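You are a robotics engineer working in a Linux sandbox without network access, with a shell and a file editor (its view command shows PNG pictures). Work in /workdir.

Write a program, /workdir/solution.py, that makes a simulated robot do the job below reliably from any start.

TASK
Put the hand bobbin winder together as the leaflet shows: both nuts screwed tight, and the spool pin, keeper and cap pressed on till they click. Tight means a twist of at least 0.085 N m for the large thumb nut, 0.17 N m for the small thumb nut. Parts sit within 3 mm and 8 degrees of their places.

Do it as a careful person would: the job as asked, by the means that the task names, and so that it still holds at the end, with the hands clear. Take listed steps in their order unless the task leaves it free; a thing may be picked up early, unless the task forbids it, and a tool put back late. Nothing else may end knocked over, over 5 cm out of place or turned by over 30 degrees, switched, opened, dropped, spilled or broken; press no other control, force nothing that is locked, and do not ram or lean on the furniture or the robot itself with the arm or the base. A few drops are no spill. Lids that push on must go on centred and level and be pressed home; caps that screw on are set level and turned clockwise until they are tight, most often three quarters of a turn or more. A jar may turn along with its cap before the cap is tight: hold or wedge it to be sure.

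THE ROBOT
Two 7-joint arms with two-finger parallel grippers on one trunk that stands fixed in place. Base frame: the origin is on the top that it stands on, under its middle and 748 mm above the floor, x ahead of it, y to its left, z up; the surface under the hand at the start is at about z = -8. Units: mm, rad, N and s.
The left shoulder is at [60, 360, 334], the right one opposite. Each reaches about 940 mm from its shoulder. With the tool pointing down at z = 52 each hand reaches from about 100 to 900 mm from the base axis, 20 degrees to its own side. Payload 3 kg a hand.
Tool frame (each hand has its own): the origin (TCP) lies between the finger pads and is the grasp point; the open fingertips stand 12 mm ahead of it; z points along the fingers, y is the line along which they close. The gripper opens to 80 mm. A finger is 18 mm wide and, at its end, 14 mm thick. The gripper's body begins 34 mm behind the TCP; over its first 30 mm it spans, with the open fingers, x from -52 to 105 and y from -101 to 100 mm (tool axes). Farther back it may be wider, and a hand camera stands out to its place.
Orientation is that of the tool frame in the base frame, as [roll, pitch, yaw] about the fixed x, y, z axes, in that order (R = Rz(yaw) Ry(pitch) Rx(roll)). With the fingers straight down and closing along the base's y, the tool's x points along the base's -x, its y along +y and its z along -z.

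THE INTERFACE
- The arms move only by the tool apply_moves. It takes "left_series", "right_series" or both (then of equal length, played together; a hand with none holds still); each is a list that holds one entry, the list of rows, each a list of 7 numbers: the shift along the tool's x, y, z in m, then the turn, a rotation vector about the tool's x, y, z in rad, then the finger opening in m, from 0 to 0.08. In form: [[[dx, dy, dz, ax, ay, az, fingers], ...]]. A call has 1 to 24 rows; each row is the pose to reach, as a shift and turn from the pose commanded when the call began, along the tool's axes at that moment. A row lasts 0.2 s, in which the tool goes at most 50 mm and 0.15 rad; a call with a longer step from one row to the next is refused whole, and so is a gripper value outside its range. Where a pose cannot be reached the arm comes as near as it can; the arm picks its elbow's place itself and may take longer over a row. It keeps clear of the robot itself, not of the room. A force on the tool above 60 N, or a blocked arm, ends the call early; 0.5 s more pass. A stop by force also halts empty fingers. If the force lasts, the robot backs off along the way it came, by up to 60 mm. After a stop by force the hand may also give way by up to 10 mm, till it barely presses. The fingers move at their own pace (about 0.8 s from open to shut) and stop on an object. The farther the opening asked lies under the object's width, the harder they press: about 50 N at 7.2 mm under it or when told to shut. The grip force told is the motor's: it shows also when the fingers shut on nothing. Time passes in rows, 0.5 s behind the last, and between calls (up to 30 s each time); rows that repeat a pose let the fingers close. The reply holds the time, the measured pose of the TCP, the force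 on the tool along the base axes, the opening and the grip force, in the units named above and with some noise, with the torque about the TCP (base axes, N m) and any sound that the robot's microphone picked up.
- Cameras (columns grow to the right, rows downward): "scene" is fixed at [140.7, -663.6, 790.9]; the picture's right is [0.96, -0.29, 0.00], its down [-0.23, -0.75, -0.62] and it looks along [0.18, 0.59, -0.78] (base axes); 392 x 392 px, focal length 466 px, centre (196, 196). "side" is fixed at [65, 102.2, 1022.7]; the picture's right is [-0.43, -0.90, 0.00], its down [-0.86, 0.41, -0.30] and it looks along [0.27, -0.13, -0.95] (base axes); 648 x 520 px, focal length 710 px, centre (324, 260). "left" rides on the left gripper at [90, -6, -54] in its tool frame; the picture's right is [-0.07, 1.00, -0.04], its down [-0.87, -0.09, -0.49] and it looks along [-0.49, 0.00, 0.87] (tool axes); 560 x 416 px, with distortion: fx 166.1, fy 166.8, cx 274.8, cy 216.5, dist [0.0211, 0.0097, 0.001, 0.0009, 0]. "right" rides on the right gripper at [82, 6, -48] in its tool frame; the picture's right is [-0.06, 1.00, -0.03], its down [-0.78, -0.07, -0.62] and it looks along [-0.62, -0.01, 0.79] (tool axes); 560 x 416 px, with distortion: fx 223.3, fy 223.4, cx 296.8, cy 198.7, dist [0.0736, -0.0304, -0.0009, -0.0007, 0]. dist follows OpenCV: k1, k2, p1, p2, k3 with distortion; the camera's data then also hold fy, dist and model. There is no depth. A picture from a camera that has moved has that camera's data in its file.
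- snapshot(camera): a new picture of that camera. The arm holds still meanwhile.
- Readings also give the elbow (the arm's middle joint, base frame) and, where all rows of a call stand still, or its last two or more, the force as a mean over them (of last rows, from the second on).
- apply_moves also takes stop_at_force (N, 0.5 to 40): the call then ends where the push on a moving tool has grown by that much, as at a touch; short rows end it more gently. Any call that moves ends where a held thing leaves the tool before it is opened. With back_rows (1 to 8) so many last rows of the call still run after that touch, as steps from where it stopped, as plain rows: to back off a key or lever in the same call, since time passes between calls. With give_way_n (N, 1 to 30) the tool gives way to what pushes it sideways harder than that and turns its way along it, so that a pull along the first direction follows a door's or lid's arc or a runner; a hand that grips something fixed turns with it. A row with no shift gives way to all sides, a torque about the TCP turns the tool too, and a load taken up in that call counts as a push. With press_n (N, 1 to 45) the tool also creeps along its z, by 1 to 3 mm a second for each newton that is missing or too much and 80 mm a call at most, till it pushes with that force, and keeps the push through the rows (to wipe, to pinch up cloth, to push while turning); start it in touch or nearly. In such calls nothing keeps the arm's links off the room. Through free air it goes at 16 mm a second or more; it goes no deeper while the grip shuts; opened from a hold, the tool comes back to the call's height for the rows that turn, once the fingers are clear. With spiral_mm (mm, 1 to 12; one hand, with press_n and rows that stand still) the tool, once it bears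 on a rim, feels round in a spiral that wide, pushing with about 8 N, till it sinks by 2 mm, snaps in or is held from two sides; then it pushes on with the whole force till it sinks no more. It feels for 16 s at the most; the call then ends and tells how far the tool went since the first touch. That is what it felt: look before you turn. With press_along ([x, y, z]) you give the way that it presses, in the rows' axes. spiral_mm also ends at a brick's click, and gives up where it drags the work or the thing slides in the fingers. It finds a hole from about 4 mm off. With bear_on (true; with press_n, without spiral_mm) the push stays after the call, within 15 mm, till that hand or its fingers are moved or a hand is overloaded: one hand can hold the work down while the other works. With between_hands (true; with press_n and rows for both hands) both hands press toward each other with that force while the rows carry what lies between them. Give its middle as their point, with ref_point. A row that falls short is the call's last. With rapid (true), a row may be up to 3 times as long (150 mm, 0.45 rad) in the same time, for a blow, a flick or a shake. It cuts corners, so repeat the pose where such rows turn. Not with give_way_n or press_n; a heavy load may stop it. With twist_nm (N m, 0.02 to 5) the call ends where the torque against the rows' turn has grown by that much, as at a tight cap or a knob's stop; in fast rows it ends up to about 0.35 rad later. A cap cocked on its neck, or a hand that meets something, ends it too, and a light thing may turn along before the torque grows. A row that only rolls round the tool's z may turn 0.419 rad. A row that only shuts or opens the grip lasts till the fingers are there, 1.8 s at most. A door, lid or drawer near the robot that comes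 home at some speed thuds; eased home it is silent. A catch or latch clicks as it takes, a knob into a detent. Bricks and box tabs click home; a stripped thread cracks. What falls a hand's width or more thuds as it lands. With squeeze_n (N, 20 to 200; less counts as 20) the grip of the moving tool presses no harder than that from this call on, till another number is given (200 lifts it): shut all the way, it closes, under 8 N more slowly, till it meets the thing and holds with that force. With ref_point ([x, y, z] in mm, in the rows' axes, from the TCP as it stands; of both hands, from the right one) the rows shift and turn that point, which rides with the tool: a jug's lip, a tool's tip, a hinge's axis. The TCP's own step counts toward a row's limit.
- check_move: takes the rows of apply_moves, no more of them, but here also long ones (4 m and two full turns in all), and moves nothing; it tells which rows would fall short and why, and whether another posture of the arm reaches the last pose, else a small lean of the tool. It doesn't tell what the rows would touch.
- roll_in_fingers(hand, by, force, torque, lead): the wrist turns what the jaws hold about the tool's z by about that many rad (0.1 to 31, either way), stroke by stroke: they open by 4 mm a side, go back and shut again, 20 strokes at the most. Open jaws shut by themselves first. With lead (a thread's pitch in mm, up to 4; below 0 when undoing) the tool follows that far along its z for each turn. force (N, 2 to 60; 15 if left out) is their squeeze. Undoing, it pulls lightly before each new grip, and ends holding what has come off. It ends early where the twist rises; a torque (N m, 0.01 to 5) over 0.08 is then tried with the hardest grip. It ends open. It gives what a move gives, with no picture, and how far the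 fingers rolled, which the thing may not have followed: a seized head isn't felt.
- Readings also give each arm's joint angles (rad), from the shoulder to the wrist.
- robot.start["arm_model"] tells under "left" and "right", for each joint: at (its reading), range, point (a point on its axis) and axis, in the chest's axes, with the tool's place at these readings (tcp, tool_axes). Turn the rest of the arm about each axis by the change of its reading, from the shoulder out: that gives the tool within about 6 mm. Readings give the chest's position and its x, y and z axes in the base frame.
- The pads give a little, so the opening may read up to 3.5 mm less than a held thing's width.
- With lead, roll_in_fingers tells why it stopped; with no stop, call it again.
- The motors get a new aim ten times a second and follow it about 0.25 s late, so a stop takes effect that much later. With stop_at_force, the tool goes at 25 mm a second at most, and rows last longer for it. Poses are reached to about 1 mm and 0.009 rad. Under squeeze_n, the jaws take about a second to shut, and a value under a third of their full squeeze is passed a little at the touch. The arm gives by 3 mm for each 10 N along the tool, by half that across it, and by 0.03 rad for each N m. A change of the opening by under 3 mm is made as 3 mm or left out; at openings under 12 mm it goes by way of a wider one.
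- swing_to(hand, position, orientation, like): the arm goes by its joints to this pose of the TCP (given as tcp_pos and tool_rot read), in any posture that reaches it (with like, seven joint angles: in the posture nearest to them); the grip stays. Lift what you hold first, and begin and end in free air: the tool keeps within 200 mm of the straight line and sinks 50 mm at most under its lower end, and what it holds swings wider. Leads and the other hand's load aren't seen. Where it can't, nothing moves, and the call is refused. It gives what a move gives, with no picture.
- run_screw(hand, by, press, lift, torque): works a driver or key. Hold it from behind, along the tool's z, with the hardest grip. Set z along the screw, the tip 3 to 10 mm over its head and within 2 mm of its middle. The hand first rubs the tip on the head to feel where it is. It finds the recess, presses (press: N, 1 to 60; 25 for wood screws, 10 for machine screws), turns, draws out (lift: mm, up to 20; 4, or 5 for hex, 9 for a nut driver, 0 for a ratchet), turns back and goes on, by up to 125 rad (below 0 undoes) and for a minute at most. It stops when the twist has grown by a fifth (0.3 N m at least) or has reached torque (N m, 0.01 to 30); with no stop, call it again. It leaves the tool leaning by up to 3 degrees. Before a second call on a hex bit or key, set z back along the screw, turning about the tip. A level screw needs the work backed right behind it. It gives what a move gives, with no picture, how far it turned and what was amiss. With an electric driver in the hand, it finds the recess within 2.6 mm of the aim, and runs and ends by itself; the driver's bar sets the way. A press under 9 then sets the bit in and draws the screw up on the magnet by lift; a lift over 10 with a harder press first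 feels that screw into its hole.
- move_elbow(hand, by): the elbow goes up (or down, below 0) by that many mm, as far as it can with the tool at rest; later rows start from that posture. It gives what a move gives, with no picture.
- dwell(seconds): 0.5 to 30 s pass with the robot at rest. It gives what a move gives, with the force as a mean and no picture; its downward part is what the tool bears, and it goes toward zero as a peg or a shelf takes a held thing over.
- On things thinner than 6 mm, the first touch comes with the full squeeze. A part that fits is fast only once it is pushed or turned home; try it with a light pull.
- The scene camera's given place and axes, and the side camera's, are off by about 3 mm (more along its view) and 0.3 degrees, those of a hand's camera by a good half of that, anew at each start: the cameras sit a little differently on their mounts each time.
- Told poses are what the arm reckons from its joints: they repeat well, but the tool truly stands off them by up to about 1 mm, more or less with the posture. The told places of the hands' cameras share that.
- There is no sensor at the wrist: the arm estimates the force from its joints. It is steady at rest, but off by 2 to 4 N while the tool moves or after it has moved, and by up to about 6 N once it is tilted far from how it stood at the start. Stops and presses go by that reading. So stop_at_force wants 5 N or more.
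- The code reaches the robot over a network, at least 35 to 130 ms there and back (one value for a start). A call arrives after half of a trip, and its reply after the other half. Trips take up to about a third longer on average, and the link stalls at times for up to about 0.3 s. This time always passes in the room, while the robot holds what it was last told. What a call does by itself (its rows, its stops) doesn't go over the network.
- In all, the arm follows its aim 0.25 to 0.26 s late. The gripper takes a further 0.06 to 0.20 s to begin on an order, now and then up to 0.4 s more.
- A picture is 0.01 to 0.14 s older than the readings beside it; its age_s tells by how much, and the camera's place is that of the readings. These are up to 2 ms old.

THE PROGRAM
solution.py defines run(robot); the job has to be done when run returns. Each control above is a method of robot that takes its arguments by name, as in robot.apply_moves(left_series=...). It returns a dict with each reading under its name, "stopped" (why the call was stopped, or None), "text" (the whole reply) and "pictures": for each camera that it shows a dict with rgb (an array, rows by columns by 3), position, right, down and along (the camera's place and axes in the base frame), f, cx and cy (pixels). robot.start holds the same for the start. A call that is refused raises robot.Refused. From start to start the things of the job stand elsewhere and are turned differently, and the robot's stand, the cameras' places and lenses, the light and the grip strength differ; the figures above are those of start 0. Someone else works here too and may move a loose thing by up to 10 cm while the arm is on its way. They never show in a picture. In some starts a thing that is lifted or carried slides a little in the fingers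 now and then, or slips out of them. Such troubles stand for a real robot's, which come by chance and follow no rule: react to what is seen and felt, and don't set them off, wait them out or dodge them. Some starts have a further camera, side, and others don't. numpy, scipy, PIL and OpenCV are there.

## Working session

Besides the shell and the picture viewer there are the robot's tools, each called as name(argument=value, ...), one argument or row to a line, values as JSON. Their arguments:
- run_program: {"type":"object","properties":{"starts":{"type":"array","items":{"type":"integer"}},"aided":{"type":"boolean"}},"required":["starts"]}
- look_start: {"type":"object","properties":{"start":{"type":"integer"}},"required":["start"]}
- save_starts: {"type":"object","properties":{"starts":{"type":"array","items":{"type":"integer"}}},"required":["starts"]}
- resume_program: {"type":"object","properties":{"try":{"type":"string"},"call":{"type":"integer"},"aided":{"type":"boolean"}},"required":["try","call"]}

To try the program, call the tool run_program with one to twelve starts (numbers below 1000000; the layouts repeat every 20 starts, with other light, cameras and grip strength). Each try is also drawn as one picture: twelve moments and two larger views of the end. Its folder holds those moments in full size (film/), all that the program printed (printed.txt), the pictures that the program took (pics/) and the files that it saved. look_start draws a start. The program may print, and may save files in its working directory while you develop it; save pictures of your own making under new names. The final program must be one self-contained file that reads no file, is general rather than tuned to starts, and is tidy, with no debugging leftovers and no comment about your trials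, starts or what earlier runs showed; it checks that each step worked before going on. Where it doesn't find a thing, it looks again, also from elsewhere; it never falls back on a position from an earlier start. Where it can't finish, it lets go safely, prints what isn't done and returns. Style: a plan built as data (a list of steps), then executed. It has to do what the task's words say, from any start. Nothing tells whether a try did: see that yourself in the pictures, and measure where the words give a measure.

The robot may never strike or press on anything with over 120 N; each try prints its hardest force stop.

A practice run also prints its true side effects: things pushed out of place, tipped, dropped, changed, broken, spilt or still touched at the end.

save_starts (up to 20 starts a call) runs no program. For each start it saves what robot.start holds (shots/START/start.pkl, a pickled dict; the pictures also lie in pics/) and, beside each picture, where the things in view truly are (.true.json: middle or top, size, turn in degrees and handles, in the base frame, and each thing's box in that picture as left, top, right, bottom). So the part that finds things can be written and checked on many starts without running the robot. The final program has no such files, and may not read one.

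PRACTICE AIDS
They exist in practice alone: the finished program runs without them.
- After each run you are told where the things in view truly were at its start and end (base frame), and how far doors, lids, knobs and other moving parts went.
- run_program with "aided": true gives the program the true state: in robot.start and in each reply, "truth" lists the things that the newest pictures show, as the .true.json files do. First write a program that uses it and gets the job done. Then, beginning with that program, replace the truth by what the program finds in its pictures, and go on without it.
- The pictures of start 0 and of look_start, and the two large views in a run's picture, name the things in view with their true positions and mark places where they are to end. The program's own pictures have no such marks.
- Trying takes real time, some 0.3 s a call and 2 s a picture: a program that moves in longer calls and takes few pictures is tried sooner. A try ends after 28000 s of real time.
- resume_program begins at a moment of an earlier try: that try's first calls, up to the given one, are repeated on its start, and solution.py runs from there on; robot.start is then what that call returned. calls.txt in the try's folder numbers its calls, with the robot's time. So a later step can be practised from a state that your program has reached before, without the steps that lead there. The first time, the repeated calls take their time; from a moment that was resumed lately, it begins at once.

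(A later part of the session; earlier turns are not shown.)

```bash
cd /workdir && cat src/d_scene.py src/e_hand.py
```

```text
# --------------------------------------------------------------------------- the work place

def skin(body, spacing=5.0):
    """Points on the tops and sides of a body's cylinders."""
    points = []
    for x, y, r, low, high in body.rows[body.rows[:, 4] > body.rows[:, 3]]:
        rings = [(r, z) for z in np.arange(high, low, -2 * spacing)]
        for radius, z in rings + [(inner, high) for inner in np.arange(r - 2 * spacing, 0, -2 * spacing)]:
            angle = np.linspace(0, 2 * np.pi, int(2 * np.pi * radius / spacing) + 4, endpoint=False)
            points.append(np.c_[x + radius * np.cos(angle), y + radius * np.sin(angle), np.full_like(angle, z)])
    return body.world(np.vstack(points))


def crank(angles):
    """Rows for the wheel's handle at these angles."""
    return np.array([(CRANK_ARM * np.cos(a), CRANK_ARM * np.sin(a), CRANK_RADIUS, 12, CRANK_TOP) for a in angles])


def with_handle(wheel, chart):
    """The wheel with its handle, which stands where the wheel looks the least red."""
    handles = crank(np.arange(0, 2 * np.pi, 0.07))
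    cells = np.round((wheel.world(handles[:, [0, 1, 4]])[:, :2] - chart.grid[0, 0]) / chart.PITCH)
    cells = np.clip(cells.astype(int), 0, np.array(chart.covered.shape) - 1)
    red = cv2.blur(chart.tints(wheel.at(CRANK_TOP - 20)[2]) @ (1, 0, 1), (4, 4))
    return replace(wheel, rows=np.vstack([wheel.rows, handles[red[tuple(cells.T)].argmin()]]))


def propped(body):
    """Poses in which a thing that was taken for upright leans to one side or another."""
    lean, face = PROPPED[body.name], LOOKS[body.name][0][1]
    lowest = min(low * np.cos(lean) - r * np.sin(lean) for r, low, _ in PROFILES[body.name])
    for heading in np.linspace(0, 2 * np.pi, int(6 + 14 * lean), endpoint=False):
        rot = turn([lean * np.cos(heading), lean * np.sin(heading), 0])
        yield replace(body, pos=body.pos - body.scale * np.r_[face * rot[:2, 2], lowest], rot=rot)


ROBOT = Body("robot", np.zeros(3), np.eye(3), 1.0,
             np.array([(60, 360, 108, 0, 330), (60, -360, 108, 0, 330), (0, 0, 90, 0, 330)], float))
ROBOT_SKIN = skin(ROBOT, 15)


class Scene:
    """What is known of the board, the leaflet, the base and the things round it."""

    def __init__(self, base, views):
        self.base, self.level, self.scale = base, base.pos[2], base.scale
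        self.loose, self.fixtures, self.mounted, self.shunned = [], [], [], []
        chart = Chart(views)
        tints = chart.tints(self.level)
        ring = abs((abs(base.flat(chart.grid)) - PLATE_HALF).max(-1) - 28) < 12
        green = likeness(cv2.blur(tints, (3, 3)), np.median(tints[ring], 0), BOARD_SPREAD) > 0.15
        green = cv2.morphologyEx(green.astype(np.uint8), cv2.MORPH_OPEN, np.ones((5, 5)))
        rims = cv2.findContours(green, cv2.RETR_EXTERNAL, cv2.CHAIN_APPROX_NONE)[0]
        if not rims:
            raise Trouble("the board was not found")
        rim = max(rims, key=cv2.contourArea)[:, 0]
        middle, size, degrees = cv2.minAreaRect(chart.grid[rim[:, 1], rim[:, 0]].astype(np.float32))
        self.board = Body("board", [*middle, self.level], turn([0, 0, np.radians(degrees)]), 1.0, ())
        self.board_half = np.array(size) / 2 + 4.5
        self.leaflet = self.find_leaflet(chart)

    def find_leaflet(self, chart):
        """A frame at the middle of the leaflet's lower edge, with y away from the robot."""
        table = self.level - BOARD_THICKNESS
        paper = cv2.morphologyEx(likeness(chart.tints(table + 5), *PAPER_TINT), cv2.MORPH_CLOSE, np.ones((5, 5)))
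        beyond = ~self.on_board(chart.grid) & self.on_board(chart.grid - (220, 0))
        strips = chart.matches(paper, lambda u, v: (abs(u) < LEAFLET_HALF) & (abs(v) < 12),
                               np.arange(-0.3, 0.31, 0.02) - np.pi / 2, 3, beyond)
        _, place, heading = min((strip for strip in strips if strip[0] >= 0.75 * strips[0][0]),
                                key=lambda strip: np.linalg.norm(strip[1] - self.board.pos[:2]))
        rot = turn([0, 0, heading])
        return Body("leaflet", [*place, table] - 12 * rot[:, 1], rot, 1.0, ())

    def on_board(self, places):
        return (abs(self.board.flat(places)) < self.board_half).all(-1)

    def ground(self, places):
        """The height of the table, the board or the base plate at these places."""
        on_plate = (abs(self.base.flat(places)) < PLATE_HALF).all(-1)
        return self.level + self.scale * np.where(on_plate, PLATE_TOP, -BOARD_THICKNESS * ~self.on_board(places))

    def levels(self, place):
        """The heights that a thing may stand at: near an edge there are two."""
        return set(self.ground(place[:2] + lattice((-7, 7), (-7, 7))))

    def posts(self, without=None):
        return [replace(self.base, name=name, pos=self.base.world([*place, 0]), rows=stack(profile))
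                for name, (place, profile) in POSTS.items() if name != without]

    def seat(self, step):
        """The step's part as it sits when it is home."""
        return Body(step.part, self.base.world([*POSTS[step.post][0], step.seat]), np.eye(3), self.scale)

    def assembly(self, without=None):
        return [self.seat(step) for step in self.mounted if step is not without]

    def vacant(self, places, others):
        """Which places are not taken by the robot, the leaflet, the posts or the other things."""
        behind = self.leaflet.flat(places)
        free = (abs(behind[..., 0]) > LEAFLET_HALF + 0.25 * behind[..., 1]) | (behind[..., 1] < 0)
        for x, y, r, _, _ in ROBOT.rows:
            free &= (abs(places - (x, y)) > r + 15).any(-1)
        for other in others + self.posts() + self.assembly():
            for _, _, r, low, high in other.rows[~other.rows[:, :2].any(1)]:
                for z in np.arange(low, high, 8) if other.lying else [low]:
                    free &= np.linalg.norm(places - other.at(z)[:2], axis=-1) > r + 6
        return free

    def guesses(self, name, chart, allowed, lying):
        """Poses at which the map shows the thing's colour and shape, each with its contrast."""
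        (radius, face), *look = LOOKS[name]
        scale, ground, half = self.scale, self.ground(chart.grid), HEIGHT[name] / 2
        if not lying:
            for stand in (0, PEG_HEIGHT) if name == "tension disc" else (0,):
                values = likeness(chart.tints(ground + (stand + face) * scale), *look)
                for contrast, place, _ in chart.matches(values, lambda u, v: np.hypot(u, v) < radius * scale,
                                                        count=3, allowed=allowed):
                    for level in self.levels(place):
                        yield contrast, Body(name, [*place, level + stand * scale], np.eye(3), scale)
            return

        def side(u, v):
            return np.any([(abs(v) < r * scale) & (abs(u / scale + half - (low + high) / 2) < (high - low) / 2)
                           for r, low, high in PROFILES[name]], 0)

        dip = DIP[name]
        rise = scale * max(r * np.cos(dip) + (high - half) * np.sin(dip) for r, _, high in PROFILES[name])
        values = likeness(chart.tints(ground + rise), *look)
        for contrast, place, heading in chart.matches(values, side, np.arange(0, 2 * np.pi, 0.13), 3, allowed):
            for flip in (0, np.pi):
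                rot = turn([0, 0, heading + flip]) @ turn([0, np.pi / 2 + dip, 0])
                middle = np.array([*place, self.ground(place) + rise])
                yield contrast, Body(name, middle - half * scale * rot[:, 2], rot, scale)

    def measure(self, body, views, others):
        """Fits a loose thing to the nearest views that show it."""
        views = sorted((view for view in views if view.sees(np.array([body.middle, body.top])).any()),
                       key=lambda view: np.linalg.norm(view.pos - body.middle))[:4]
        others = others + self.assembly()
        if body.lean > 0.05:
            return fit(body, views, (3, 3, 5), (0.1, 0.1, 0.1), reaches=(7, 5, 3, 2, 1.5), others=others)
        reaches = (9, 6, 4, 2.5, 1.5) if RADIUS[body.name] > 19 else (4, 2.5, 1.5)
        return fit(body, views, (3, 3, 4 if body.name in SHAFTS else 0.6), reaches=reaches, others=others)

    def best_fit(self, guesses, views, others):
        return max((self.measure(guess, views, others) for guess in guesses), key=lambda result: result[1])

    def measure_closely(self, body, views, others):
        """Fits a thing from several guesses round its place."""
        if body.lean > 0.05:
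            return self.measure(body, views, others)
        guesses = [replace(body, pos=[*body.pos[:2] + offset, level])
                   for offset in lattice((-2.5, 2.5), (-2.5, 2.5)) for level in self.levels(body.pos) | {body.pos[2]}]
        found, share = self.best_fit([body, *guesses], views, others)
        if share < 0.6 and body.name in PROPPED:
            leaning = self.best_fit(propped(body), views, others)
            if leaning[1] > max(share + 0.15, 0.55):
                return leaning
        return found, share

    def find(self, name, chart, others):
        """The thing of that name which the chart shows apart from the others, or None."""
        def rate(contrast, body, share):
            plain = share > 0.72 or share > 0.45 and contrast * share > 0.14
            if plain and contrast * share > rated[-1][0] and self.vacant(body.middle[:2], taken):
                rated.append((contrast * share, share, body))

        taken = others if name == "tension disc" else others + self.fixtures
        allowed = self.vacant(chart.grid, taken) & chart.covered
        rated = [(0.04, 0.0, None)]
        for lying in (False, True) if name in DIP else (False,):
            for contrast, guess in self.guesses(name, chart, allowed, lying):
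                contrast *= 1.0 if lying == (name == "spool pin") else 0.75
                if contrast > rated[-1][0]:
                    rate(contrast, *self.measure(guess, chart.views, others))
        _, share, body = rated[-1]
        if share < 0.62 and name in PROPPED:
            for contrast, guess in self.guesses(name, chart, allowed, False):
                leaning = self.best_fit(propped(guess), chart.views, others) if contrast > 0.1 else (None, 0.0)
                if leaning[1] > max(share + 0.08, 0.55):
                    body, share = leaning
        return with_handle(body, chart) if body and name == "crank wheel" else body

    def take_stock(self, views, names):
        """Finds these things in views of the whole work top; those still at their places are kept."""
        chart, names = Chart(views), sorted(names, key=list(LOOKS).index)
        self.loose = [body for body in self.loose if self.measure(body, views, [])[1] > 0.5]
        for name in names:
            missing = names.count(name) > sum(body.name == name for body in self.loose)
            body = missing and self.find(name, chart, self.loose)
            if body:
                self.loose.append(body)

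    def note_fixtures(self):
        """The empty holders and the pegs under the discs belong to the board."""
        self.fixtures = [Body("holder", [*body.pos[:2], self.level], np.eye(3), self.scale) for body in self.loose
                         if body.name == "holder" or body.name == "tension disc" and body.pos[2] > self.level + 5]
        self.loose = [body for body in self.loose if body.name != "holder"]

    def follow(self, body, views, reach):
        """Finds a known thing again near its last place. Returns it, or None if it is gone."""
        others = [other for other in self.loose if other is not body]
        found, share = self.measure_closely(body, views, others)
        if share < 0.55 or body.name == "crank wheel":
            reach += max(RADIUS[body.name], HEIGHT[body.name] / 2)
            chart = Chart(views, body.middle[:2] - reach, body.middle[:2] + reach)
            found = self.find(body.name, chart, others) or (found if share > 0.55 else None)
        self.loose = others + [found] * bool(found)
        return found

    def follow_neighbours(self, part, views):
        """Updates the things round a part; one that the views don't show stays where it was."""
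        for body in list(self.loose):
            near = body is not part and np.linalg.norm(body.middle - part.middle) < 170
            if near and sum(view.sees(body.middle) for view in views) > 1:
                if self.measure(body, views, [part])[1] < 0.3 and not self.follow(body, views, 110):
                    self.loose.append(body)

    def obstacles(self, without=None, post=None):
        """Points on all that a hand could hit, but for one loose thing or what is on one post."""
        bodies = [body for body in self.loose if body is not without]
        bodies += self.fixtures + self.posts(without=post)
        for step in self.mounted:
            if step.post != post:
                bodies.append(self.seat(step))
                if step.part == "crank wheel":
                    bodies.append(replace(bodies[-1], rows=crank(np.arange(0, 2 * np.pi, 0.26))))
        plate = lattice(*[np.linspace(-half, half, int(half / 5)) for half in PLATE_HALF], [PLATE_TOP])
        sheet = lattice(np.linspace(-LEAFLET_HALF, LEAFLET_HALF, 29), np.arange(0, 200, 14.0),
                        np.linspace(0, LEAFLET_HEIGHT, 21))
        sheet = sheet[(sheet[:, 1] == 0) | (abs(sheet[:, 0]) == LEAFLET_HALF)]
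        sheet[:, 1] += sheet[:, 2] * np.tan(LEAFLET_LEAN)
        return np.vstack([*map(skin, bodies), self.base.world(plate), self.leaflet.world(sheet[sheet[:, 1] < 200])])


# --------------------------------------------------------------------------- the arms

FINGERS_DOWN = np.diag([-1.0, 1.0, -1.0])
WIDE_OPEN = 80.0
PLAY = 9.0  # the open fingers stand so much wider than a part
HARDEST_PRESS = 45.0  # the most that press_n takes; more comes from the arm's own spring
ARM_GIVE, ARM_SPLAY = 0.44, 0.11  # mm that the tool gives upward and outward for each newton it presses
# The gripper's back, the camera and the wrist, as boxes in the tool frame.
HAND_FITTINGS = np.array([([-52, -45, -110], [-33, 45, -34]), ([33, -38, -110], [114, 38, -32]),
                          ([-58, -58, -270], [58, 58, -110])], float)


def tool_axes(attitude):
    """An attitude is (yaw, tilt, roll). At yaw 0 the camera is on the robot's side; a tilt swings
    the fingers away from the camera, a roll swings them sideways."""
    yaw, tilt, roll = attitude
    return Rotation.from_euler("ZXY", [yaw, roll, -tilt]).as_matrix() @ FINGERS_DOWN


def attitude_of(rot, near):
    """The attitude of a tool with these axes, with the yaw that is nearest to a given one."""
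    yaw, roll, tilt = Rotation.from_matrix(rot @ FINGERS_DOWN).as_euler("ZXY")
    return np.array([near + wrap(yaw - near), -tilt, roll])


def clearance(points, pos, rot, boxes):
    """The least distance from the points to boxes that ride with the tool, up to 40 mm."""
    local = (points - pos) @ rot
    local = local[((local > boxes[:, 0].min(0) - 40) & (local < boxes[:, 1].max(0) + 40)).all(1), None]
    outside = np.maximum(np.maximum(boxes[:, 0] - local, local - boxes[:, 1]), 0)
    return np.sqrt((outside ** 2).sum(-1).min(initial=1600))


class ArmModel:
    """The arm's kinematics, to choose postures and to tell what it reaches."""
    MARGIN = np.array([0.15, 0.1, 0.15, 0.06, 0.15, 0.12, 0.12])
    WRIST = 207.0  # how far the wrist lies behind the TCP

    def __init__(self, start, side):
        model = start["arm_model"][side]
        origin, axes = np.array(start["chest position"]), np.array(start["chest axes"])
        self.sign = 1 if side == "left" else -1
        self.points, self.axes = np.array(model["point"]) @ axes + origin, np.array(model["axis"]) @ axes
        self.tcp, self.tool = np.array(model["tcp"]) @ axes + origin, (np.array(model["tool_axes"]) @ axes).T
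        self.rest, self.shoulder = np.array(model["at"]), self.points[0, :2]
        self.low, self.high = np.array(model["range"]).T + [self.MARGIN, -self.MARGIN]
        self.low[3] = 0.95  # the elbow is not to go straight

    def bearing(self, pos):
        return np.arctan2(pos[1] - self.shoulder[1], pos[0] - self.shoulder[0])

    def outreach(self, pos, attitude):
        """The way from the shoulder out to the wrist, as seen from above."""
        return (pos - self.WRIST * tool_axes(attitude)[:, 2])[:2] - self.shoulder

    def easy_yaw(self, pos):
        """The yaw at which the last joint stands in the middle of its range."""
        return self.bearing(pos) + self.sign * (self.low[6] + self.high[6]) / 2

    def forward(self, joints):
        """The tool's place and axes, and the Jacobian."""
        rot, shift, points, axes = np.eye(3), np.zeros(3), [], []
        for point, axis, step in zip(self.points, self.axes, turn(self.axes * (joints - self.rest)[:, None])):
            points.append(rot @ point + shift)
            axes.append(rot @ axis)
            shift, rot = shift + rot @ (point - step @ point), rot @ step
        pos = rot @ self.tcp + shift
        return pos, rot @ self.tool, np.c_[np.cross(axes, pos - np.array(points)) / 400, axes].T

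    def posture(self, pos, attitude):
        """Joint angles, with the elbow up, that reach a pose; None if there are none."""
        bearing = self.bearing(pos)
        joints = np.array([-self.sign * bearing, 0.3, 0, 2.2, 0, 0.65, self.sign * (attitude[0] - bearing)])
        goal = tool_axes(attitude)
        for _ in range(20):
            here, rot, jacobian = self.forward(joints)
            error = np.r_[(pos - here) / 400, Rotation.from_matrix(goal @ rot.T).as_rotvec()]
            if np.linalg.norm(error) < 2e-3:
                return joints if (joints > self.low).all() and (joints < self.high).all() else None
            jacobian[:, 2] = 0
            step = jacobian.T @ np.linalg.solve(jacobian @ jacobian.T + 1e-3 * np.eye(6), error)
            joints += step * min(1, 0.6 / abs(step).max())
        return None


class Hand:
    """One arm with its gripper and camera. It keeps track of the commanded pose, its aim."""

    def __init__(self, robot, side):
        self.robot, self.side = robot, side
        self.arm = ArmModel(robot.start, side)
        self.mount_error, self.gain = np.zeros(6), np.ones(3)
        self.held, self.held_width = None, 0.0
        self.clicked = False
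        self.note(robot.start)
        self.opening = min(self.width, WIDE_OPEN)
        self.resync()

    def note(self, reply):
        self.time = reply["time"]
        self.pos = np.array(reply[self.side + "_tcp_pos"], float)
        self.rot = Rotation.from_euler("xyz", reply[self.side + "_tool_rot"]).as_matrix()
        self.width = reply[self.side + "_grip_width"]
        self.joints = np.array(reply[self.side + "_joint angles"])
        self.clicked |= bool(re.search("heard:.*(snap|click)", reply["text"]))
        return reply

    def resync(self):
        """Takes the measured pose for the aim, after a call that chose its own way."""
        self.aim, self.aim_rot = self.pos.copy(), self.rot.copy()
        self.attitude = attitude_of(self.rot, self.arm.bearing(self.pos) + self.arm.sign * self.joints[6])

    @property
    def load(self):
        """The held part, in the base frame."""
        return self.held.moved(self.pos, self.rot)

    def boxes(self, opening=None):
        """Boxes round the hand at that opening, or else as it is now and with its load."""
        if opening is not None:
            return np.vstack([hand_boxes(opening), HAND_FITTINGS])
        if self.held is None:
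            return self.boxes(self.opening)
        points = np.vstack([skin(self.held), self.held.pos])
        return np.vstack([self.boxes(self.width), [(points.min(0), points.max(0))]])

    def reaches(self, pos, attitude):
        return (clearance(ROBOT_SKIN, pos, tool_axes(attitude), self.boxes(WIDE_OPEN)) > 2
                and self.arm.posture(pos, attitude) is not None)

    def play(self, poses, **options):
        """Goes through poses (place, axes), one a row."""
        while poses:
            part, poses = poses[:24], poses[24:]
            rows = [[*((pos - self.aim) @ self.aim_rot / 1000),
                     *Rotation.from_matrix(self.aim_rot.T @ rot).as_rotvec(), self.opening / 1000]
                    for pos, rot in part]
            series = {self.side + "_series": [np.array(rows).tolist()]}
            reply = self.note(self.robot.apply_moves(**series, **options))
            self.aim, self.aim_rot = part[-1]
            if reply["stopped"] or np.linalg.norm(self.aim - self.pos) > 20:
                self.resync()
                break
        if self.held and (self.width < self.held_width / 2 or "left the tool" in (reply["stopped"] or "")):
            self.check_hold()
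        return reply

    def check_hold(self):
        """After a slip, the fingers either have the part by a thinner piece above, or have lost it."""
        held, self.held = self.held, None
        self.grip(0)
        tips = held.local([0, 0, 12])[2]
        for r, low, high in PROFILES[held.name]:
            if high > max(low, tips) and -3.5 < self.width - 2 * r * held.scale < 1.5 and self.width > 2:
                self.held, self.held_width = replace(held, pos=held.at(min(tips - low, 0))), self.width
                return
        self.grip(self.held_width + PLAY)
        raise Trouble("it slipped out of the fingers")

    def line(self, start, end, step=35.0):
        """Poses (place, attitude) from one to another, a row apart, that keep off the shoulder.

        A long turn is made upright, since a tilted hand could take the wrist over its dead point.
        """
        def blend(t):
            return a_turn * np.maximum(1 - t * ease, 0) + b_turn * np.maximum(1 - (1 - t) * ease, 0)

        (a, a_turn), (b, b_turn) = start, end
        ease = np.maximum(abs(b_turn[0] - a_turn[0]) * np.array([0, 1, 1]), 1)
        swept = 10 * np.linalg.norm(np.diff(blend(np.linspace(0, 1, 11)[:, None]), axis=0), axis=1).max()
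        count = int(np.ceil(max(np.linalg.norm(b - a) / step, swept / 0.11, 1)))
        nearest = min(330, *(np.linalg.norm(self.arm.outreach(*pose)) for pose in (start, end)))
        for t in np.linspace(0, 1, count + 1)[1:]:
            pos, attitude = a + t * (b - a), blend(t)
            out = self.arm.outreach(pos, attitude)
            pos[:2] += unit(out) * max(nearest - np.linalg.norm(out), 0)
            yield pos, attitude

    def move(self, pos, attitude=None, step=35.0, rest=0, **options):
        """Goes to a pose by step mm a row and stays there for rest rows."""
        goal = np.array(pos, float), self.attitude if attitude is None else np.array(attitude, float)
        poses = [(p, tool_axes(a)) for p, a in self.line((self.aim, self.attitude), goal, step)]
        self.attitude = goal[1]
        reply = self.play(poses + poses[-1:] * rest, **options)
        return self.move(*goal, step, rest, **options) if "left the tool" in (reply["stopped"] or "") else reply

    def settle(self, place, point=np.zeros(3), tolerance=0.25, back=UP):
        """Brings a point of the tool to a place; tells whether the way was free.

        The joints stick, so each try comes in afresh.
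        """
        goal = place - tool_axes(self.attitude) @ point
        for gain in (1, 0.6, 0.6, 0.5, 0.5, 0.4, 0.4):
            poses = [(goal + back * height, tool_axes(self.attitude)) for height in (6, 6, 4, 2, 0, 0)]
            if self.play(poses, stop_at_force=14)["stopped"]:
                return False
            error = place - self.pos - self.rot @ point
            if np.linalg.norm(error * (1, 1, 0.4)) < tolerance:
                break
            goal = goal + gain * np.clip(error, -4, 4)
        return True

    def descend(self, pos, back=UP):
        """Brings the open fingers down round a part."""
        if (self.move(pos + 6 * back, step=5, stop_at_force=12)["stopped"]
                or not self.settle(pos, tolerance=0.45, back=back)):
            raise Trouble("the hand met something on its way down")

    def swing(self, pos, attitude, like=None):
        """Goes to a pose by the joints, to get a posture like that one or else the usual. The tool strays on the way."""
        like = self.arm.posture(pos, attitude) if like is None else like
        if like is not None and abs(like - self.joints).max() > 0.35:
            with suppress(self.robot.Refused):
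                self.note(self.robot.swing_to(
                    hand=self.side, position=pos.tolist(), like=like.tolist(),
                    orientation=Rotation.from_matrix(tool_axes(attitude)).as_euler("xyz").tolist()))
                self.resync()

    def grip(self, opening, **options):
        self.opening = float(np.clip(opening, 0, WIDE_OPEN))
        return self.play([(self.aim, self.aim_rot)] * 3, **options)

    def let_go(self, opening):
        self.held = None
        self.grip(opening)

    def press(self, forces, depth=np.inf):
        """Pushes straight down with one force after the other, till it clicks or has sunk so deep, and eases off."""
        place, start = self.pos.copy(), self.aim.copy()
        outward = np.r_[unit(place[:2] - self.arm.shoulder), 0]
        for force, growth in zip(forces, np.diff([0, *forces])):
            aim = self.aim + 0.5 * (place - self.pos) * (1, 1, 0) - ARM_SPLAY * growth * outward
            if force <= HARDEST_PRESS:
                reply = self.play([(aim, self.aim_rot)] * 6, press_n=force, press_along=(-self.aim_rot[2]).tolist())
            else:
                reply = self.play([(aim - ARM_GIVE * growth * UP, self.aim_rot)] * 6)
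            if self.clicked or reply["stopped"] or place[2] - self.pos[2] > depth:
                break
        self.aim[2] = self.pos[2] - ARM_GIVE * reply[self.side + "_ft_force"][2]
        self.move([*start[:2], self.pos[2]], step=3, rest=1)
        self.resync()

    def push(self, force, **options):
        self.play([(self.aim, self.aim_rot)] * 6, press_n=force, press_along=(-self.aim_rot[2]).tolist(), **options)
        self.resync()

    def swivel(self, pos, yaw):
        """Turns the open, upright hand about its own axis."""
        rows = int(abs(yaw - self.attitude[0]) / 0.35) + 2
        yaws, self.attitude = np.linspace(self.attitude[0], yaw, rows), np.array([yaw, 0, 0])
        self.play([(pos, tool_axes((each, 0, 0))) for each in (*yaws, yaw)])

    def twist(self, angle, squeeze):
        """Grips a nut, turns it a little and lets go. Returns the torque that it bore.

        The reading drifts with each move of the arm, so that of the opened hand is taken for its zero.
        """
        opening, key = self.opening, self.side + "_moment"
        self.grip(0, squeeze_n=squeeze)
        loaded = self.play([(self.aim, self.aim_rot @ turn([0, 0, angle * row / 5])) for row in range(1, 6)])
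        return loaded[key][2] - self.grip(opening)[key][2]

    def roll(self, angle, lead):
        """Turns a nut with a light grip. Tells whether the twist rose."""
        reply = self.note(self.robot.roll_in_fingers(hand=self.side, by=angle, force=15, torque=0.07, lead=lead))
        self.opening = self.width
        self.resync()
        if "nothing" in reply["text"] or "passed its limit" in reply["text"]:
            self.grip(WIDE_OPEN / 2)
            raise Trouble("the fingers lost it while turning")
        return "rose" in reply["text"]

    def look(self):
        picture = self.robot.snapshot(camera=self.side)["pictures"][self.side]
        return View(picture, self.pos, self.rot, self.width, self.mount_error, self.gain, self.held and self.load)
```

```bash
cd /workdir && cat src/f_plan.py && cat src/h_run.py
```

```text
# --------------------------------------------------------------------------- choosing grips

TILTS = (0.0, -0.15, -0.3, -0.45, -0.6, 0.15)
TIPPING = (-0.7, 0.3)            # the farthest that a hand can tilt just over the board
ROLLS = (0.0, 0.12, -0.12, 0.24, -0.24, 0.34, -0.34)
PAD = np.array([0.0, 0.0, 3.0])  # the point between the pads that a part's axis goes through
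DETOUR = 25.0                    # the cost of first moving a part to a better place
HOVER = 135.0                    # height of the TCP over the board when it travels


@dataclass
class Stance:
    """A pose for a hand, and how awkward it is."""
    cost: float
    hand: Hand
    pos: np.ndarray
    attitude: np.ndarray
    opening: float


def corners(boxes):
    return np.vstack([lattice(*box.T) for box in boxes])


def grip_width(step, scale, along=None):
    """How wide the part is where it is held: from above, or from the side so far along it."""
    height = step.grip if along is None else along - 9
    return 2 * scale * outer_radius(step.part, height, height + 18)


def upright_tcp(tip, attitude, axis=UP):
    """Where the TCP is when it holds a part by its top, with the fingers' foremost edge level with tip."""
    rot = tool_axes(attitude)
    return tip + 9 * axis * abs(axis @ rot[:, ::2]).sum() - rot @ PAD


def upright_tilt(held):
    """The tilt at which a held part stands upright."""
    return np.arctan2(-held.axis[0], -held.axis[2])


def yaws_round(hand, place):
    return hand.arm.easy_yaw(place) + np.arange(-2.6, 2.61, 0.2)


def stances(scene, hand, poses, opening, obstacles):
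    """Those of the poses (place, attitude) that are clear and in reach from above, the best first."""
    boxes = hand.boxes(opening)
    tips, others = corners(boxes[1:3] + [[-2, -2, 0], [2, 2, 0]]), corners(np.delete(boxes, (1, 2), 0))
    rated = []
    for pos, attitude in poses:
        rot = tool_axes(attitude)
        points = np.vstack([pos + tips @ rot.T - 1.3 * UP, pos + others @ rot.T - 4 * UP])
        rise = max((scene.ground(points) - points[:, 2]).max(), 0)
        pos = pos - rise * rot[:, 2] / abs(rot[2, 2])
        gap = clearance(obstacles, pos, rot, boxes) if rise < 9 else 0
        if gap > 1:
            out = np.linalg.norm(hand.arm.outreach(pos, attitude))
            cost = (8 / min(gap, 12) + 2 * abs(attitude[1]) ** 0.5 + 6 * abs(attitude[2]) + (rise / 5) ** 2
                    + 0.08 * (attitude[0] - hand.arm.easy_yaw(pos)) ** 2
                    + max((out - 560) / 200, (335 - out) / 25, 0)
                    + sum(bad.cost for bad in scene.shunned if bad.hand is hand
                          and np.linalg.norm((bad.pos - pos)[:2]) < 90 and abs(bad.attitude[0] - attitude[0]) < 0.7))
            rated.append(Stance(cost, hand, pos, np.array(attitude), opening))
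    for stance in sorted(rated, key=lambda stance: stance.cost):
        over = np.array([*stance.pos[:2], max(scene.level + HOVER + 15, stance.pos[2] + 90)])
        if hand.reaches(over, stance.attitude) and hand.reaches(stance.pos, stance.attitude):
            yield stance


def seat_stance(scene, hand, step, tilt):
    """The best pose in which to hold the part at its seat, or None."""
    tip = scene.seat(step).at(step.grip)
    attitudes = [(yaw, tilt, 0.0) for yaw in yaws_round(hand, tip)]
    return next(stances(scene, hand, [(upright_tcp(tip, attitude), attitude) for attitude in attitudes],
                        grip_width(step, scene.scale) + PLAY, scene.obstacles(post=step.post)), None)


def hold_stance(scene, hand, step):
    """The best pose for shut fingers to bear on an end of the plate, with room for a hand at the part's seat."""
    room = skin(replace(scene.seat(step), scale=1.0, rows=stack([(100, 40, 300)])), 8)
    spots = scene.base.world(lattice((-104, 104), (-50, -25, 0, 25, 50), [PLATE_TOP + 2]))
    poses = [(spot - 12 * tool_axes((yaw, tilt, 0))[:, 2], (yaw, tilt, 0)) for spot in spots
             for yaw in yaws_round(hand, spot)[::2] for tilt in (0, 0.2, 0.35, -0.3)
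             if hand.arm.sign * (spot - scene.base.pos)[1] > 0]
    return next(stances(scene, hand, poses, 0, np.vstack([scene.obstacles(), room])), None)


def pick_poses(hand, part, step, tilt, along):
    """Poses in which the fingers close across a part's axis, from its top or so far along its side."""
    x, y, z = part.axis
    if along is None:
        lean = turn(part.lean * unit(np.array([-y, x, 0])))
        attitudes = [attitude_of(lean @ tool_axes((yaw, tilt, 0)), yaw) for yaw in yaws_round(hand, part.pos)]
        return [(upright_tcp(part.at(step.grip), attitude, part.axis), attitude) for attitude in attitudes]
    easy = hand.arm.easy_yaw(part.pos)
    attitudes = [(easy + wrap(np.arctan2(way * y, way * x) + way * np.tan(roll) * z - easy), tilt, roll)
                 for way in (1, -1) for roll in ROLLS]
    return [(part.at(along) - tool_axes(attitude) @ PAD, attitude) for attitude in attitudes]


def free_end(held, step):
    """How far along a part that one hand holds from the side the other hand's pads can take it."""
    return max(step.grip + 9, held.local(PAD)[2] + 27)


def handover_stances(scene, giver, taker, held, opening, step):
    """Poses in which a part held from the side is taken by its top, or None if there are none."""
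    def works(stance):
        rot = tool_axes(stance.attitude)
        return (clearance(obstacles, stance.pos, rot, stance.hand.boxes(stance.opening)) > 10
                and all(stance.hand.reaches(stance.pos - back * rot[:, 2], stance.attitude) for back in (0, 90)))

    along = free_end(held, step)
    if along > HEIGHT[step.part]:
        return None
    obstacles, way = scene.obstacles(), np.sign(upright_tilt(held))
    shell = np.vstack([lattice(*[np.linspace(low, high, int((high - low) / 12) + 2) for low, high in box.T])
                       for box in giver.boxes(opening)])
    for lean, slant in ((0.85, 0.0), (0.65, 0.0), (0.75, 0.2), (0.65, 0.4)):
        for x, y in ((400, 230), (400, 150), (400, -200), (420, 0)):
            give = Stance(8 * slant, giver, np.array([x, scene.base.pos[1] + giver.arm.sign * y, scene.level + 170]),
                          np.array([-way * giver.arm.sign * np.pi / 2, upright_tilt(held) - way * lean, 0]), opening)
            part = held.moved(give.pos, tool_axes(give.attitude))
            attitude = np.array([giver.arm.sign * np.pi / 2, lean + slant, 0])
            take = Stance(give.cost, taker, part.at(along) - tool_axes(attitude) @ PAD,
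                          attitude, grip_width(step, scene.scale, along) + PLAY + 4)
            gap = clearance(give.pos + shell @ tool_axes(give.attitude).T, take.pos, tool_axes(attitude),
                            taker.boxes(take.opening))
            if gap > 4 and works(give) and works(take):
                return give, take
    return None


def onward_cost(scene, stance, other, part, step):
    """How awkward it is to go on with a part that was taken in this way."""
    held = part.seen_from(stance.pos, tool_axes(stance.attitude))
    if not part.lying:
        then = seat_stance(scene, stance.hand, step, upright_tilt(held))
    elif part.name in LONG:
        then = (handover_stances(scene, stance.hand, other, held, stance.opening, step) or [None])[0]
    else:
        return 0.0 if upright_tilt(held) * stance.attitude[1] < 0 else DETOUR
    return then.cost if then else DETOUR


def pick_stance(scene, hands, part, step, only=None):
    """The best way to take a loose part such that it can also be brought to its seat, or else be stood up."""
    around, best, least = scene.obstacles(without=part), None, np.inf
    tilts = TIPPING if part.lying and part.name not in LONG else TILTS
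    places = (step.side_grips or [HEIGHT[part.name] / 2]) if part.lying else [None]
    for tilt, along, (hand, other) in product(tilts, places, (hands, hands[::-1])):
        if only not in (None, hand) or least < 1.4 + 2 * abs(tilt) ** 0.5:
            continue
        width = grip_width(step, scene.scale, along)
        rows = part.rows[len(PROFILES[part.name]):] if along is None else part.rows[part.rows[:, 2] > width]
        obstacles = np.vstack([around, skin(replace(part, rows=rows))]) if len(rows) else around
        options = stances(scene, hand, pick_poses(hand, part, step, tilt, along), width + PLAY, obstacles)
        for stance in islice(options, 3 if part.lying else 1):
            cost = stance.cost + onward_cost(scene, stance, other, part, step)
            if cost < least:
                best, least = replace(stance, cost=cost), cost
    return best


# --------------------------------------------------------------------------- the plan

@dataclass(eq=False)
class Step:
    """One part to put on. Heights are nominal; those of its foot are over the board."""
    part: str
    post: str
    entry: float             # its foot's height when it meets the post
    rest: float              # ... when a light push has brought it down
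    seat: float              # ... when it is home
    grip: float              # the fingertips' height over its foot
    side_grips: tuple = ()   # where along it to take it when it lies on its side
    squeeze: float = 200.0
    twist: float = 0.0       # N m at which a nut counts as tight
    lead: float = 0.0        # the pitch of a nut's thread
    turn_grip: float = 0.0   # the fingertips' height over a nut's seat while they turn it
    clicks: bool = False


PLAN = [
    Step("crank wheel", "axle", 77, 34.6, 34.6, grip=16),
    Step("large thumb nut", "axle", 77, 73, 65.5, grip=3, twist=0.085, lead=1.25, turn_grip=7.5),
    Step("drive spindle", "bush", 35.6, 21.8, 21.8, grip=31, side_grips=(18, 35, 58)),
    Step("long-arm bobbin", "bush", 87.5, 68.5, 68, grip=1.5),
    Step("bobbin keeper", "bush", 87.5, 80, 78.4, grip=3, clicks=True),
    Step("tension disc", "stud", 72.7, 34.8, 34.8, grip=-1.5),
    Step("tension disc", "stud", 72.7, 40.2, 39.7, grip=-1),
    Step("tension spring", "stud", 72.7, 44.6, 44.6, grip=3, squeeze=20),
    Step("small thumb nut", "stud", 72.7, 67, 60.8, grip=4, twist=0.17, lead=1.0, turn_grip=4),
    Step("spool pin", "socket", 34.8, 27.5, 22.2, grip=76, side_grips=(42, 18, 56, 85), clicks=True),
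    Step("large spool", "socket", 120.3, 45.7, 45.2, grip=35, side_grips=(14, 48)),
    Step("spool cap", "socket", 120.3, 109.5, 107, grip=4.5, clicks=True),
]


def run(robot):
    job = Job(robot, PLAN)
    try:
        job.look_around()
        for step in PLAN:
            job.carry_out(step)
        print("The winder is put together.")
    except job.mishaps as trouble:
        print(f"Stopped: {trouble}. Not done:", ", ".join(step.part for step in PLAN if step not in job.done))
    if job.scene:
        job.free_hands()
```

```bash
cd /workdir && sed -n 1,300p src/g_job.py
```

```text
# --------------------------------------------------------------------------- doing the job

class Job:
    TIME_LIMIT = 3000.0
    PRESSES = (10, 14, 18, 22, 26, 30, 34, 38, 42, 45, 45, 48, 51)
    STROKE, STROKES = 3.0, 17  # a stroke of the wrist, and the most that a nut's thread takes
    KNURL = np.pi / 4          # a nut's rim repeats after so much
    NOTCH_SQUEEZES = (45,) * 14 + (200,) * 12  # the hardest grip jars the arm, so it is kept for slippery pads
    ELBOW_BACK = np.array([0.55, -0.95, -1.1, 2.55, -0.85, 1.3, 0.25])  # leaves the other arm the most room

    def __init__(self, robot, plan):
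        self.hands = [Hand(robot, "left"), Hand(robot, "right")]
        self.mishaps = Trouble, robot.Refused
        self.plan, self.done = plan, []
        self.scene, self.sweeps = None, []

    def other(self, hand):
        return self.hands[hand is self.hands[0]]

    # ---- getting about

    def straighten_elbow(self, hand, obstacles):
        """Puts a wandered elbow back up, where the hand has room to stray meanwhile."""
        like = hand.arm.posture(hand.aim, hand.attitude)
        if like is not None:
            way = [hand.arm.forward(joints)[:2] for joints in np.linspace(hand.joints, like, 7)]
            if all(pos[2] > self.scene.level + 90 and clearance(obstacles, pos, rot, hand.boxes()) > 30
                   for pos, rot in way):
                hand.swing(hand.aim, hand.attitude)

    def unwind(self, hand):
        """Frees an arm whose joints are at their ends: high over the work, they turn back to the usual posture."""
        out = hand.pos[:2] - hand.arm.shoulder
        pos = np.r_[hand.arm.shoulder + unit(out) * np.clip(np.linalg.norm(out), 380, 480), self.scene.level + 280]
        attitude = (hand.arm.easy_yaw(pos), 0, 0)
        hand.resync()
        hand.move([*hand.pos[:2], pos[2]])
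        hand.resync()
        usual = hand.arm.posture(pos, attitude)
        if usual is not None:
            way = np.linspace(hand.joints, usual, int(abs(usual - hand.joints).sum() / 0.06) + 2)
            hand.play([hand.arm.forward(joints)[:2] for joints in way])
            hand.resync()
            hand.swing(pos, attitude)

    def way_to(self, hand, goal, obstacles):
        """The corners of the lowest way that is clear."""
        def gap(poses):
            return min(clearance(obstacles, pos, tool_axes(attitude), boxes) for pos, attitude in poses)

        ends, boxes = [(hand.aim, hand.attitude), goal], hand.boxes()
        if np.linalg.norm((goal[0] - hand.aim)[:2]) < 90 and gap(hand.line(*ends, 10)) >= np.clip(gap(ends) - 1, 4, 14):
            return [goal]
        ways = [[(np.array([*pos[:2], max(pos[2], self.scene.level + HOVER + extra)]), attitude) for pos, attitude in ends]
                for extra in (0, 30, 60, 100, 140, 190)]
        return max(ways, key=lambda way: min(gap(hand.line(*way, 10)), 28 if hand.held else 14)) + [goal]

    def travel(self, hand, pos, attitude):
        obstacles, goal = self.scene.obstacles(), (np.array(pos, float), np.array(attitude, float))
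        for _ in range(2):
            if np.linalg.norm(hand.aim - hand.pos) > 2:
                hand.resync()
            self.straighten_elbow(hand, obstacles)
            for place, turned in self.way_to(hand, goal, obstacles):
                if np.linalg.norm(place - hand.aim) + 100 * np.linalg.norm(turned - hand.attitude) > 0.5:
                    if hand.move(place, turned, rest=1)["stopped"]:
                        raise Trouble(f"the {hand.side} arm was stopped on its way")
                    if np.linalg.norm(hand.pos - place) > 10:
                        break
                    self.straighten_elbow(hand, obstacles)
            else:
                return
            self.unwind(hand)
        raise Trouble(f"the {hand.side} arm fell short of its goal")

    @staticmethod
    def rest_pose(hand):
        return np.array([360.0, hand.arm.sign * 620, 290]), np.array([hand.arm.sign * 0.3, 0, 0])

    def park(self, hand):
        pos, attitude = self.rest_pose(hand)
        if np.linalg.norm(hand.pos - pos) > 30:
            self.travel(hand, pos, attitude)
        hand.swing(pos, attitude, self.ELBOW_BACK)

    def inspect(self, hand, pos, attitude, aside=True):
        """Views of what lies under a pose, from beside it and from there; from higher up if need be."""
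        obstacles, boxes, rot = self.scene.obstacles(), hand.boxes(), tool_axes(attitude)
        views, margin = [], 20 if hand.held else 9
        for offsets in [[(60, 0), (35, 45), (35, -45), (0, 50), (0, -50), (-40, 0)]] * aside + [[(0, 0)]]:
            places = (pos + turn([0, 0, attitude[0]]) @ (*offset, rise)
                      for rise in range(0, 200, 15) for offset in offsets)
            place = next((p for p in places
                          if clearance(obstacles, p, rot, boxes) > margin and hand.reaches(p, attitude)), None)
            if place is None:
                raise Trouble("there is no room to look from")
            self.travel(hand, place, attitude)
            views.append(hand.look())
        return views

    # ---- finding things

    def overlook(self, hand, x, y):
        """A view straight down, from a height that is clear of everything on the board."""
        pos, attitude = (x, hand.arm.sign * y, 195), (0, -0.45, 0)
        if self.scene:
            self.travel(hand, pos, attitude)
        else:
            hand.move(pos, attitude, rest=1)
        return hand.look()

    def sweep(self, hand, shift=0.0):
        views = [self.overlook(hand, x, y + shift)
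                 for x, y in ((470, 80), (340, 80), (340, 260), (470, 260), (470, 440), (340, 440))]
        hand.move(*self.rest_pose(hand))
        return views

    def search_base(self, hand):
        for x, y in ((390, 0), (450, 80), (340, -80)):
            base = find_base([self.overlook(hand, x, y + aside) for aside in (70, -50)])
            if base:
                return base
        raise Trouble("the winder's base was not found")

    def calibrate(self, hand, base):
        """Learns how the hand's camera sits and how it sees colour, from views all round the base."""
        views = []
        for twist, height, tilt in ((1.1, 115, 0), (-0.1, 170, 0), (-1.2, 115, 0), (-2.3, 130, 0),
                                    (-0.6, 135, 0.4), (-0.6, 135, -0.45)):
            yaw = hand.arm.bearing(base.pos) + hand.arm.sign * twist
            hand.move(base.pos + turn([0, 0, yaw]) @ (30 * (tilt >= 0), 0, height), (yaw, tilt, 0), rest=2)
            views.append(hand.look())
        base, share = fit(base, views, (5, 5, 5), (0, 0, 0.05), 2, (20, 16, 12, 8, 5, 3, 2, 1.5),
                          mount=hand.mount_error)
        if share < 0.6:
            hand.mount_error[:] = 0
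            return None
        plate = base.world(lattice(np.arange(-100, 101, 20), (-55, -10, 15, 55), [PLATE_TOP]))
        colours = [view.sample(view.project(plate)[None])[0][view.sees(plate)] for view in views]
        hand.gain *= PLATE_COLOUR / np.median(np.vstack(colours), 0)
        return base

    def look_around(self):
        for hand in self.hands:
            hand.move([min(hand.aim[0], 450), hand.aim[1], max(hand.aim[2], 310)])
            hand.move(*self.rest_pose(hand))
            hand.swing(*self.rest_pose(hand))
        bases, views = [], []
        for hand in self.hands:
            base = self.calibrate(hand, self.search_base(hand)) or self.calibrate(hand, self.search_base(hand))
            if base is None:
                raise Trouble("the winder's base could not be measured")
            bases.append(base)
            views += self.sweep(hand)
        self.scene = Scene(replace(base, pos=np.mean([b.pos for b in bases], 0),
                                   scale=np.mean([b.scale for b in bases])), views)
        self.scene.take_stock(views, self.wanted() + ["holder"] * 2)
        self.scene.note_fixtures()

    def wanted(self):
        return [step.part for step in self.plan if step not in self.scene.mounted]

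    def look_around_again(self, shift):
        views = []
        for hand in self.hands:
            self.park(self.other(hand))
            hand.grip(WIDE_OPEN)
            views += self.sweep(hand, shift)
        self.scene.take_stock(views, self.wanted())

    def approach(self, step):
        """Brings a hand over the step's part and measures it from there. Returns it and the grip."""
        scene, hands = self.scene, self.hands
        part = None
        for _ in range(8):
            part = part or next((body for body in scene.loose if body.name == step.part), None)
            stance = part and pick_stance(scene, hands, part, step)
            if not stance:
                if not self.sweeps:
                    break
                scene.loose, part = [body for body in scene.loose if body is not part], None
                self.look_around_again(self.sweeps.pop(0))
                continue
            hand, expected = stance.hand, part
            self.park(self.other(hand))
            hand.opening = WIDE_OPEN
            low = np.array([*stance.pos[:2], max(part.top[2] + 28, scene.level + 60)])
            for _ in range(2):
                views = self.inspect(hand, np.array([*low[:2], scene.level + HOVER]), stance.attitude, aside=False)
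                views += self.inspect(hand, low, stance.attitude)
                part = scene.follow(part or expected, views, 120)
                if part and (scene.measure(part, views[-1:], [])[1] > 0.3 or not views[-1].sees(part.middle)):
                    break
            if part and np.linalg.norm(part.middle - expected.middle) < 15:
                scene.follow_neighbours(part, views)
                stance = pick_stance(scene, hands, part, step, only=hand)
                if stance:
                    return part, stance
        raise Trouble("no hand can get at it" if part else "it was not found")

    # ---- taking a part

    def sight_load(self, hand, view):
        """Looks how far the upright part has slid down in the fingers."""
        load = hand.held.moved(view.tcp, view.tool)
        fits = [fit(replace(load, pos=load.pos - slide * UP), [view], (0.3, 0.3, 1.5), reaches=(3, 2, 1.5))
                for slide in np.arange(0, min(HEIGHT[load.name], 28), 2.0)]
        body, share = max(fits, key=lambda result: result[1])
        if share < fits[0][1] + 0.12:
            body, share = fits[0]
        if share > 0.4 and abs(body.pos[2] - load.pos[2]) > 1.5:
            hand.held = replace(hand.held, pos=hand.held.pos + (body.pos[2] - load.pos[2]) * view.tool[2])

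    def close_on(self, hand, part, step, width):
        """Shuts the fingers on a part, which they centre, and notes how it sits in them."""
        hand.grip(0, squeeze_n=step.squeeze)
        if not max(width - 5.5, 1.5) < hand.width < width + 2.5:
            hand.grip(width + PLAY)
            hand.move(hand.aim - 40 * hand.rot[:, 2], step=10)
            raise Trouble("the fingers did not close on it")
        held, hand.held_width = part.seen_from(hand.pos, hand.rot), hand.width
        hand.held = replace(held, pos=held.pos * (1, 0, 1), rot=turn([0, np.pi + upright_tilt(held), 0]),
                            rows=stack(PROFILES[part.name]))

    def fetch(self, step):
        """Takes the step's part so that it can be held upright. Returns the hand that has it."""
        part, stance = self.approach(step)
        hand, back = stance.hand, UP if part.lying else part.axis
        hand.grip(stance.opening)
        self.travel(hand, stance.pos + back * (hand.aim - stance.pos)[2] / back[2], stance.attitude)
        hand.descend(stance.pos, back)
        self.close_on(hand, part, step, stance.opening - PLAY)
        self.scene.loose.remove(part)
        hand.move(hand.aim + 25 * UP, step=6)
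        if part.lying and part.name not in LONG:
            raise Trouble("it lay on its side and has to be stood up first")
        return self.hand_over(hand, step) if part.lying else hand

    def hand_over(self, giver, step):
        """Passes a part that is held from the side to the other hand, which takes it by its top."""
        taker = self.other(giver)
        pair = handover_stances(self.scene, giver, taker, giver.held, giver.width + PLAY, step)
        if pair is None:
            raise Trouble("it can't be passed from hand to hand")
        give, take = pair
        rot = tool_axes(take.attitude)
        self.travel(giver, give.pos, give.attitude)
        taker.opening = WIDE_OPEN
        self.travel(taker, take.pos + rot @ (0, 0, -90), take.attitude)
        views = []
        for offset in ((0, 40, -55), (0, -40, -55), (0, 0, -40)):
            taker.move(take.pos + rot @ offset, rest=2)
            views.append(taker.look())
        part, share = fit(giver.load, views, (4, 4, 4), (0.1, 0.1, 0.1), reaches=(12, 8, 5, 3, 2, 1.5))
        if share < 0.4:
            raise Trouble("it could not be made out in the other hand")
        taker.grip(take.opening)
        pos = part.at(free_end(giver.held, step)) - rot @ PAD
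        taker.move(pos - 6 * rot[:, 2], step=6)
        taker.settle(pos, tolerance=0.45, back=-rot[:, 2])
        self.close_on(taker, part, step, take.opening - PLAY - 4)
        giver.let_go(giver.width + 20)
        giver.move(giver.aim - 90 * giver.rot[:, 2], step=20)
        self.park(giver)
        return taker

    def set_down(self, hand):
        """Puts the held part on the nearest free spot of the board; a short one so that it tips on its foot."""
        scene, held = self.scene, hand.held
        obstacles, boxes = scene.obstacles(), hand.boxes()
        lying = held.name in LONG and abs(upright_tilt(held)) > 0.8
        tilt = 0.0 if lying else np.clip(upright_tilt(held), *TIPPING)
        spots = scene.board.world(lattice(*[np.arange(50 - half, half - 50, 20) for half in scene.board_half], [0]))
        rated = []
        for spot in spots:
            attitude = (hand.arm.easy_yaw(spot), tilt, 0.0)
            rot = tool_axes(attitude)
            pos = spot - rot @ held.middle * (1, 1, 0) - UP * (corners(boxes) @ rot.T)[:, 2].min()
            rated.append((np.linalg.norm(pos - hand.pos) / 30 - clearance(obstacles, pos, rot, boxes), pos, attitude))
        for _, pos, attitude in sorted(rated, key=lambda option: option[0]):
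            if hand.reaches(pos, attitude) and hand.reaches(pos + HOVER * UP, attitude):
                break
        else:
            raise Trouble("there is no place to put it")
        self.travel(hand, pos + 25 * UP, attitude)
        hand.move(pos - 12 * UP, step=2, stop_at_force=8)
        part = hand.load
        scene.loose.append(part if lying else replace(part, pos=[*part.pos[:2], scene.level], rot=np.eye(3)))
        hand.let_go(hand.width + PLAY + 3)

    # ---- putting it on

    def locate_base(self, hand, views):
        """Measures the base anew. Tells whether it stood about where it was expected."""
        scene, before = self.scene, self.scene.base
        for shift, swivel, reaches in ((2, 0.02, (4, 2.5, 1.5)), (8, 0.1, (24, 16, 9, 5, 2.5, 1.5))):
            base, share = fit(before, views, (shift, shift, 1), (0, 0, swivel), 0.2, reaches, scene.assembly())
            if share > 0.6:
                break
        else:
```

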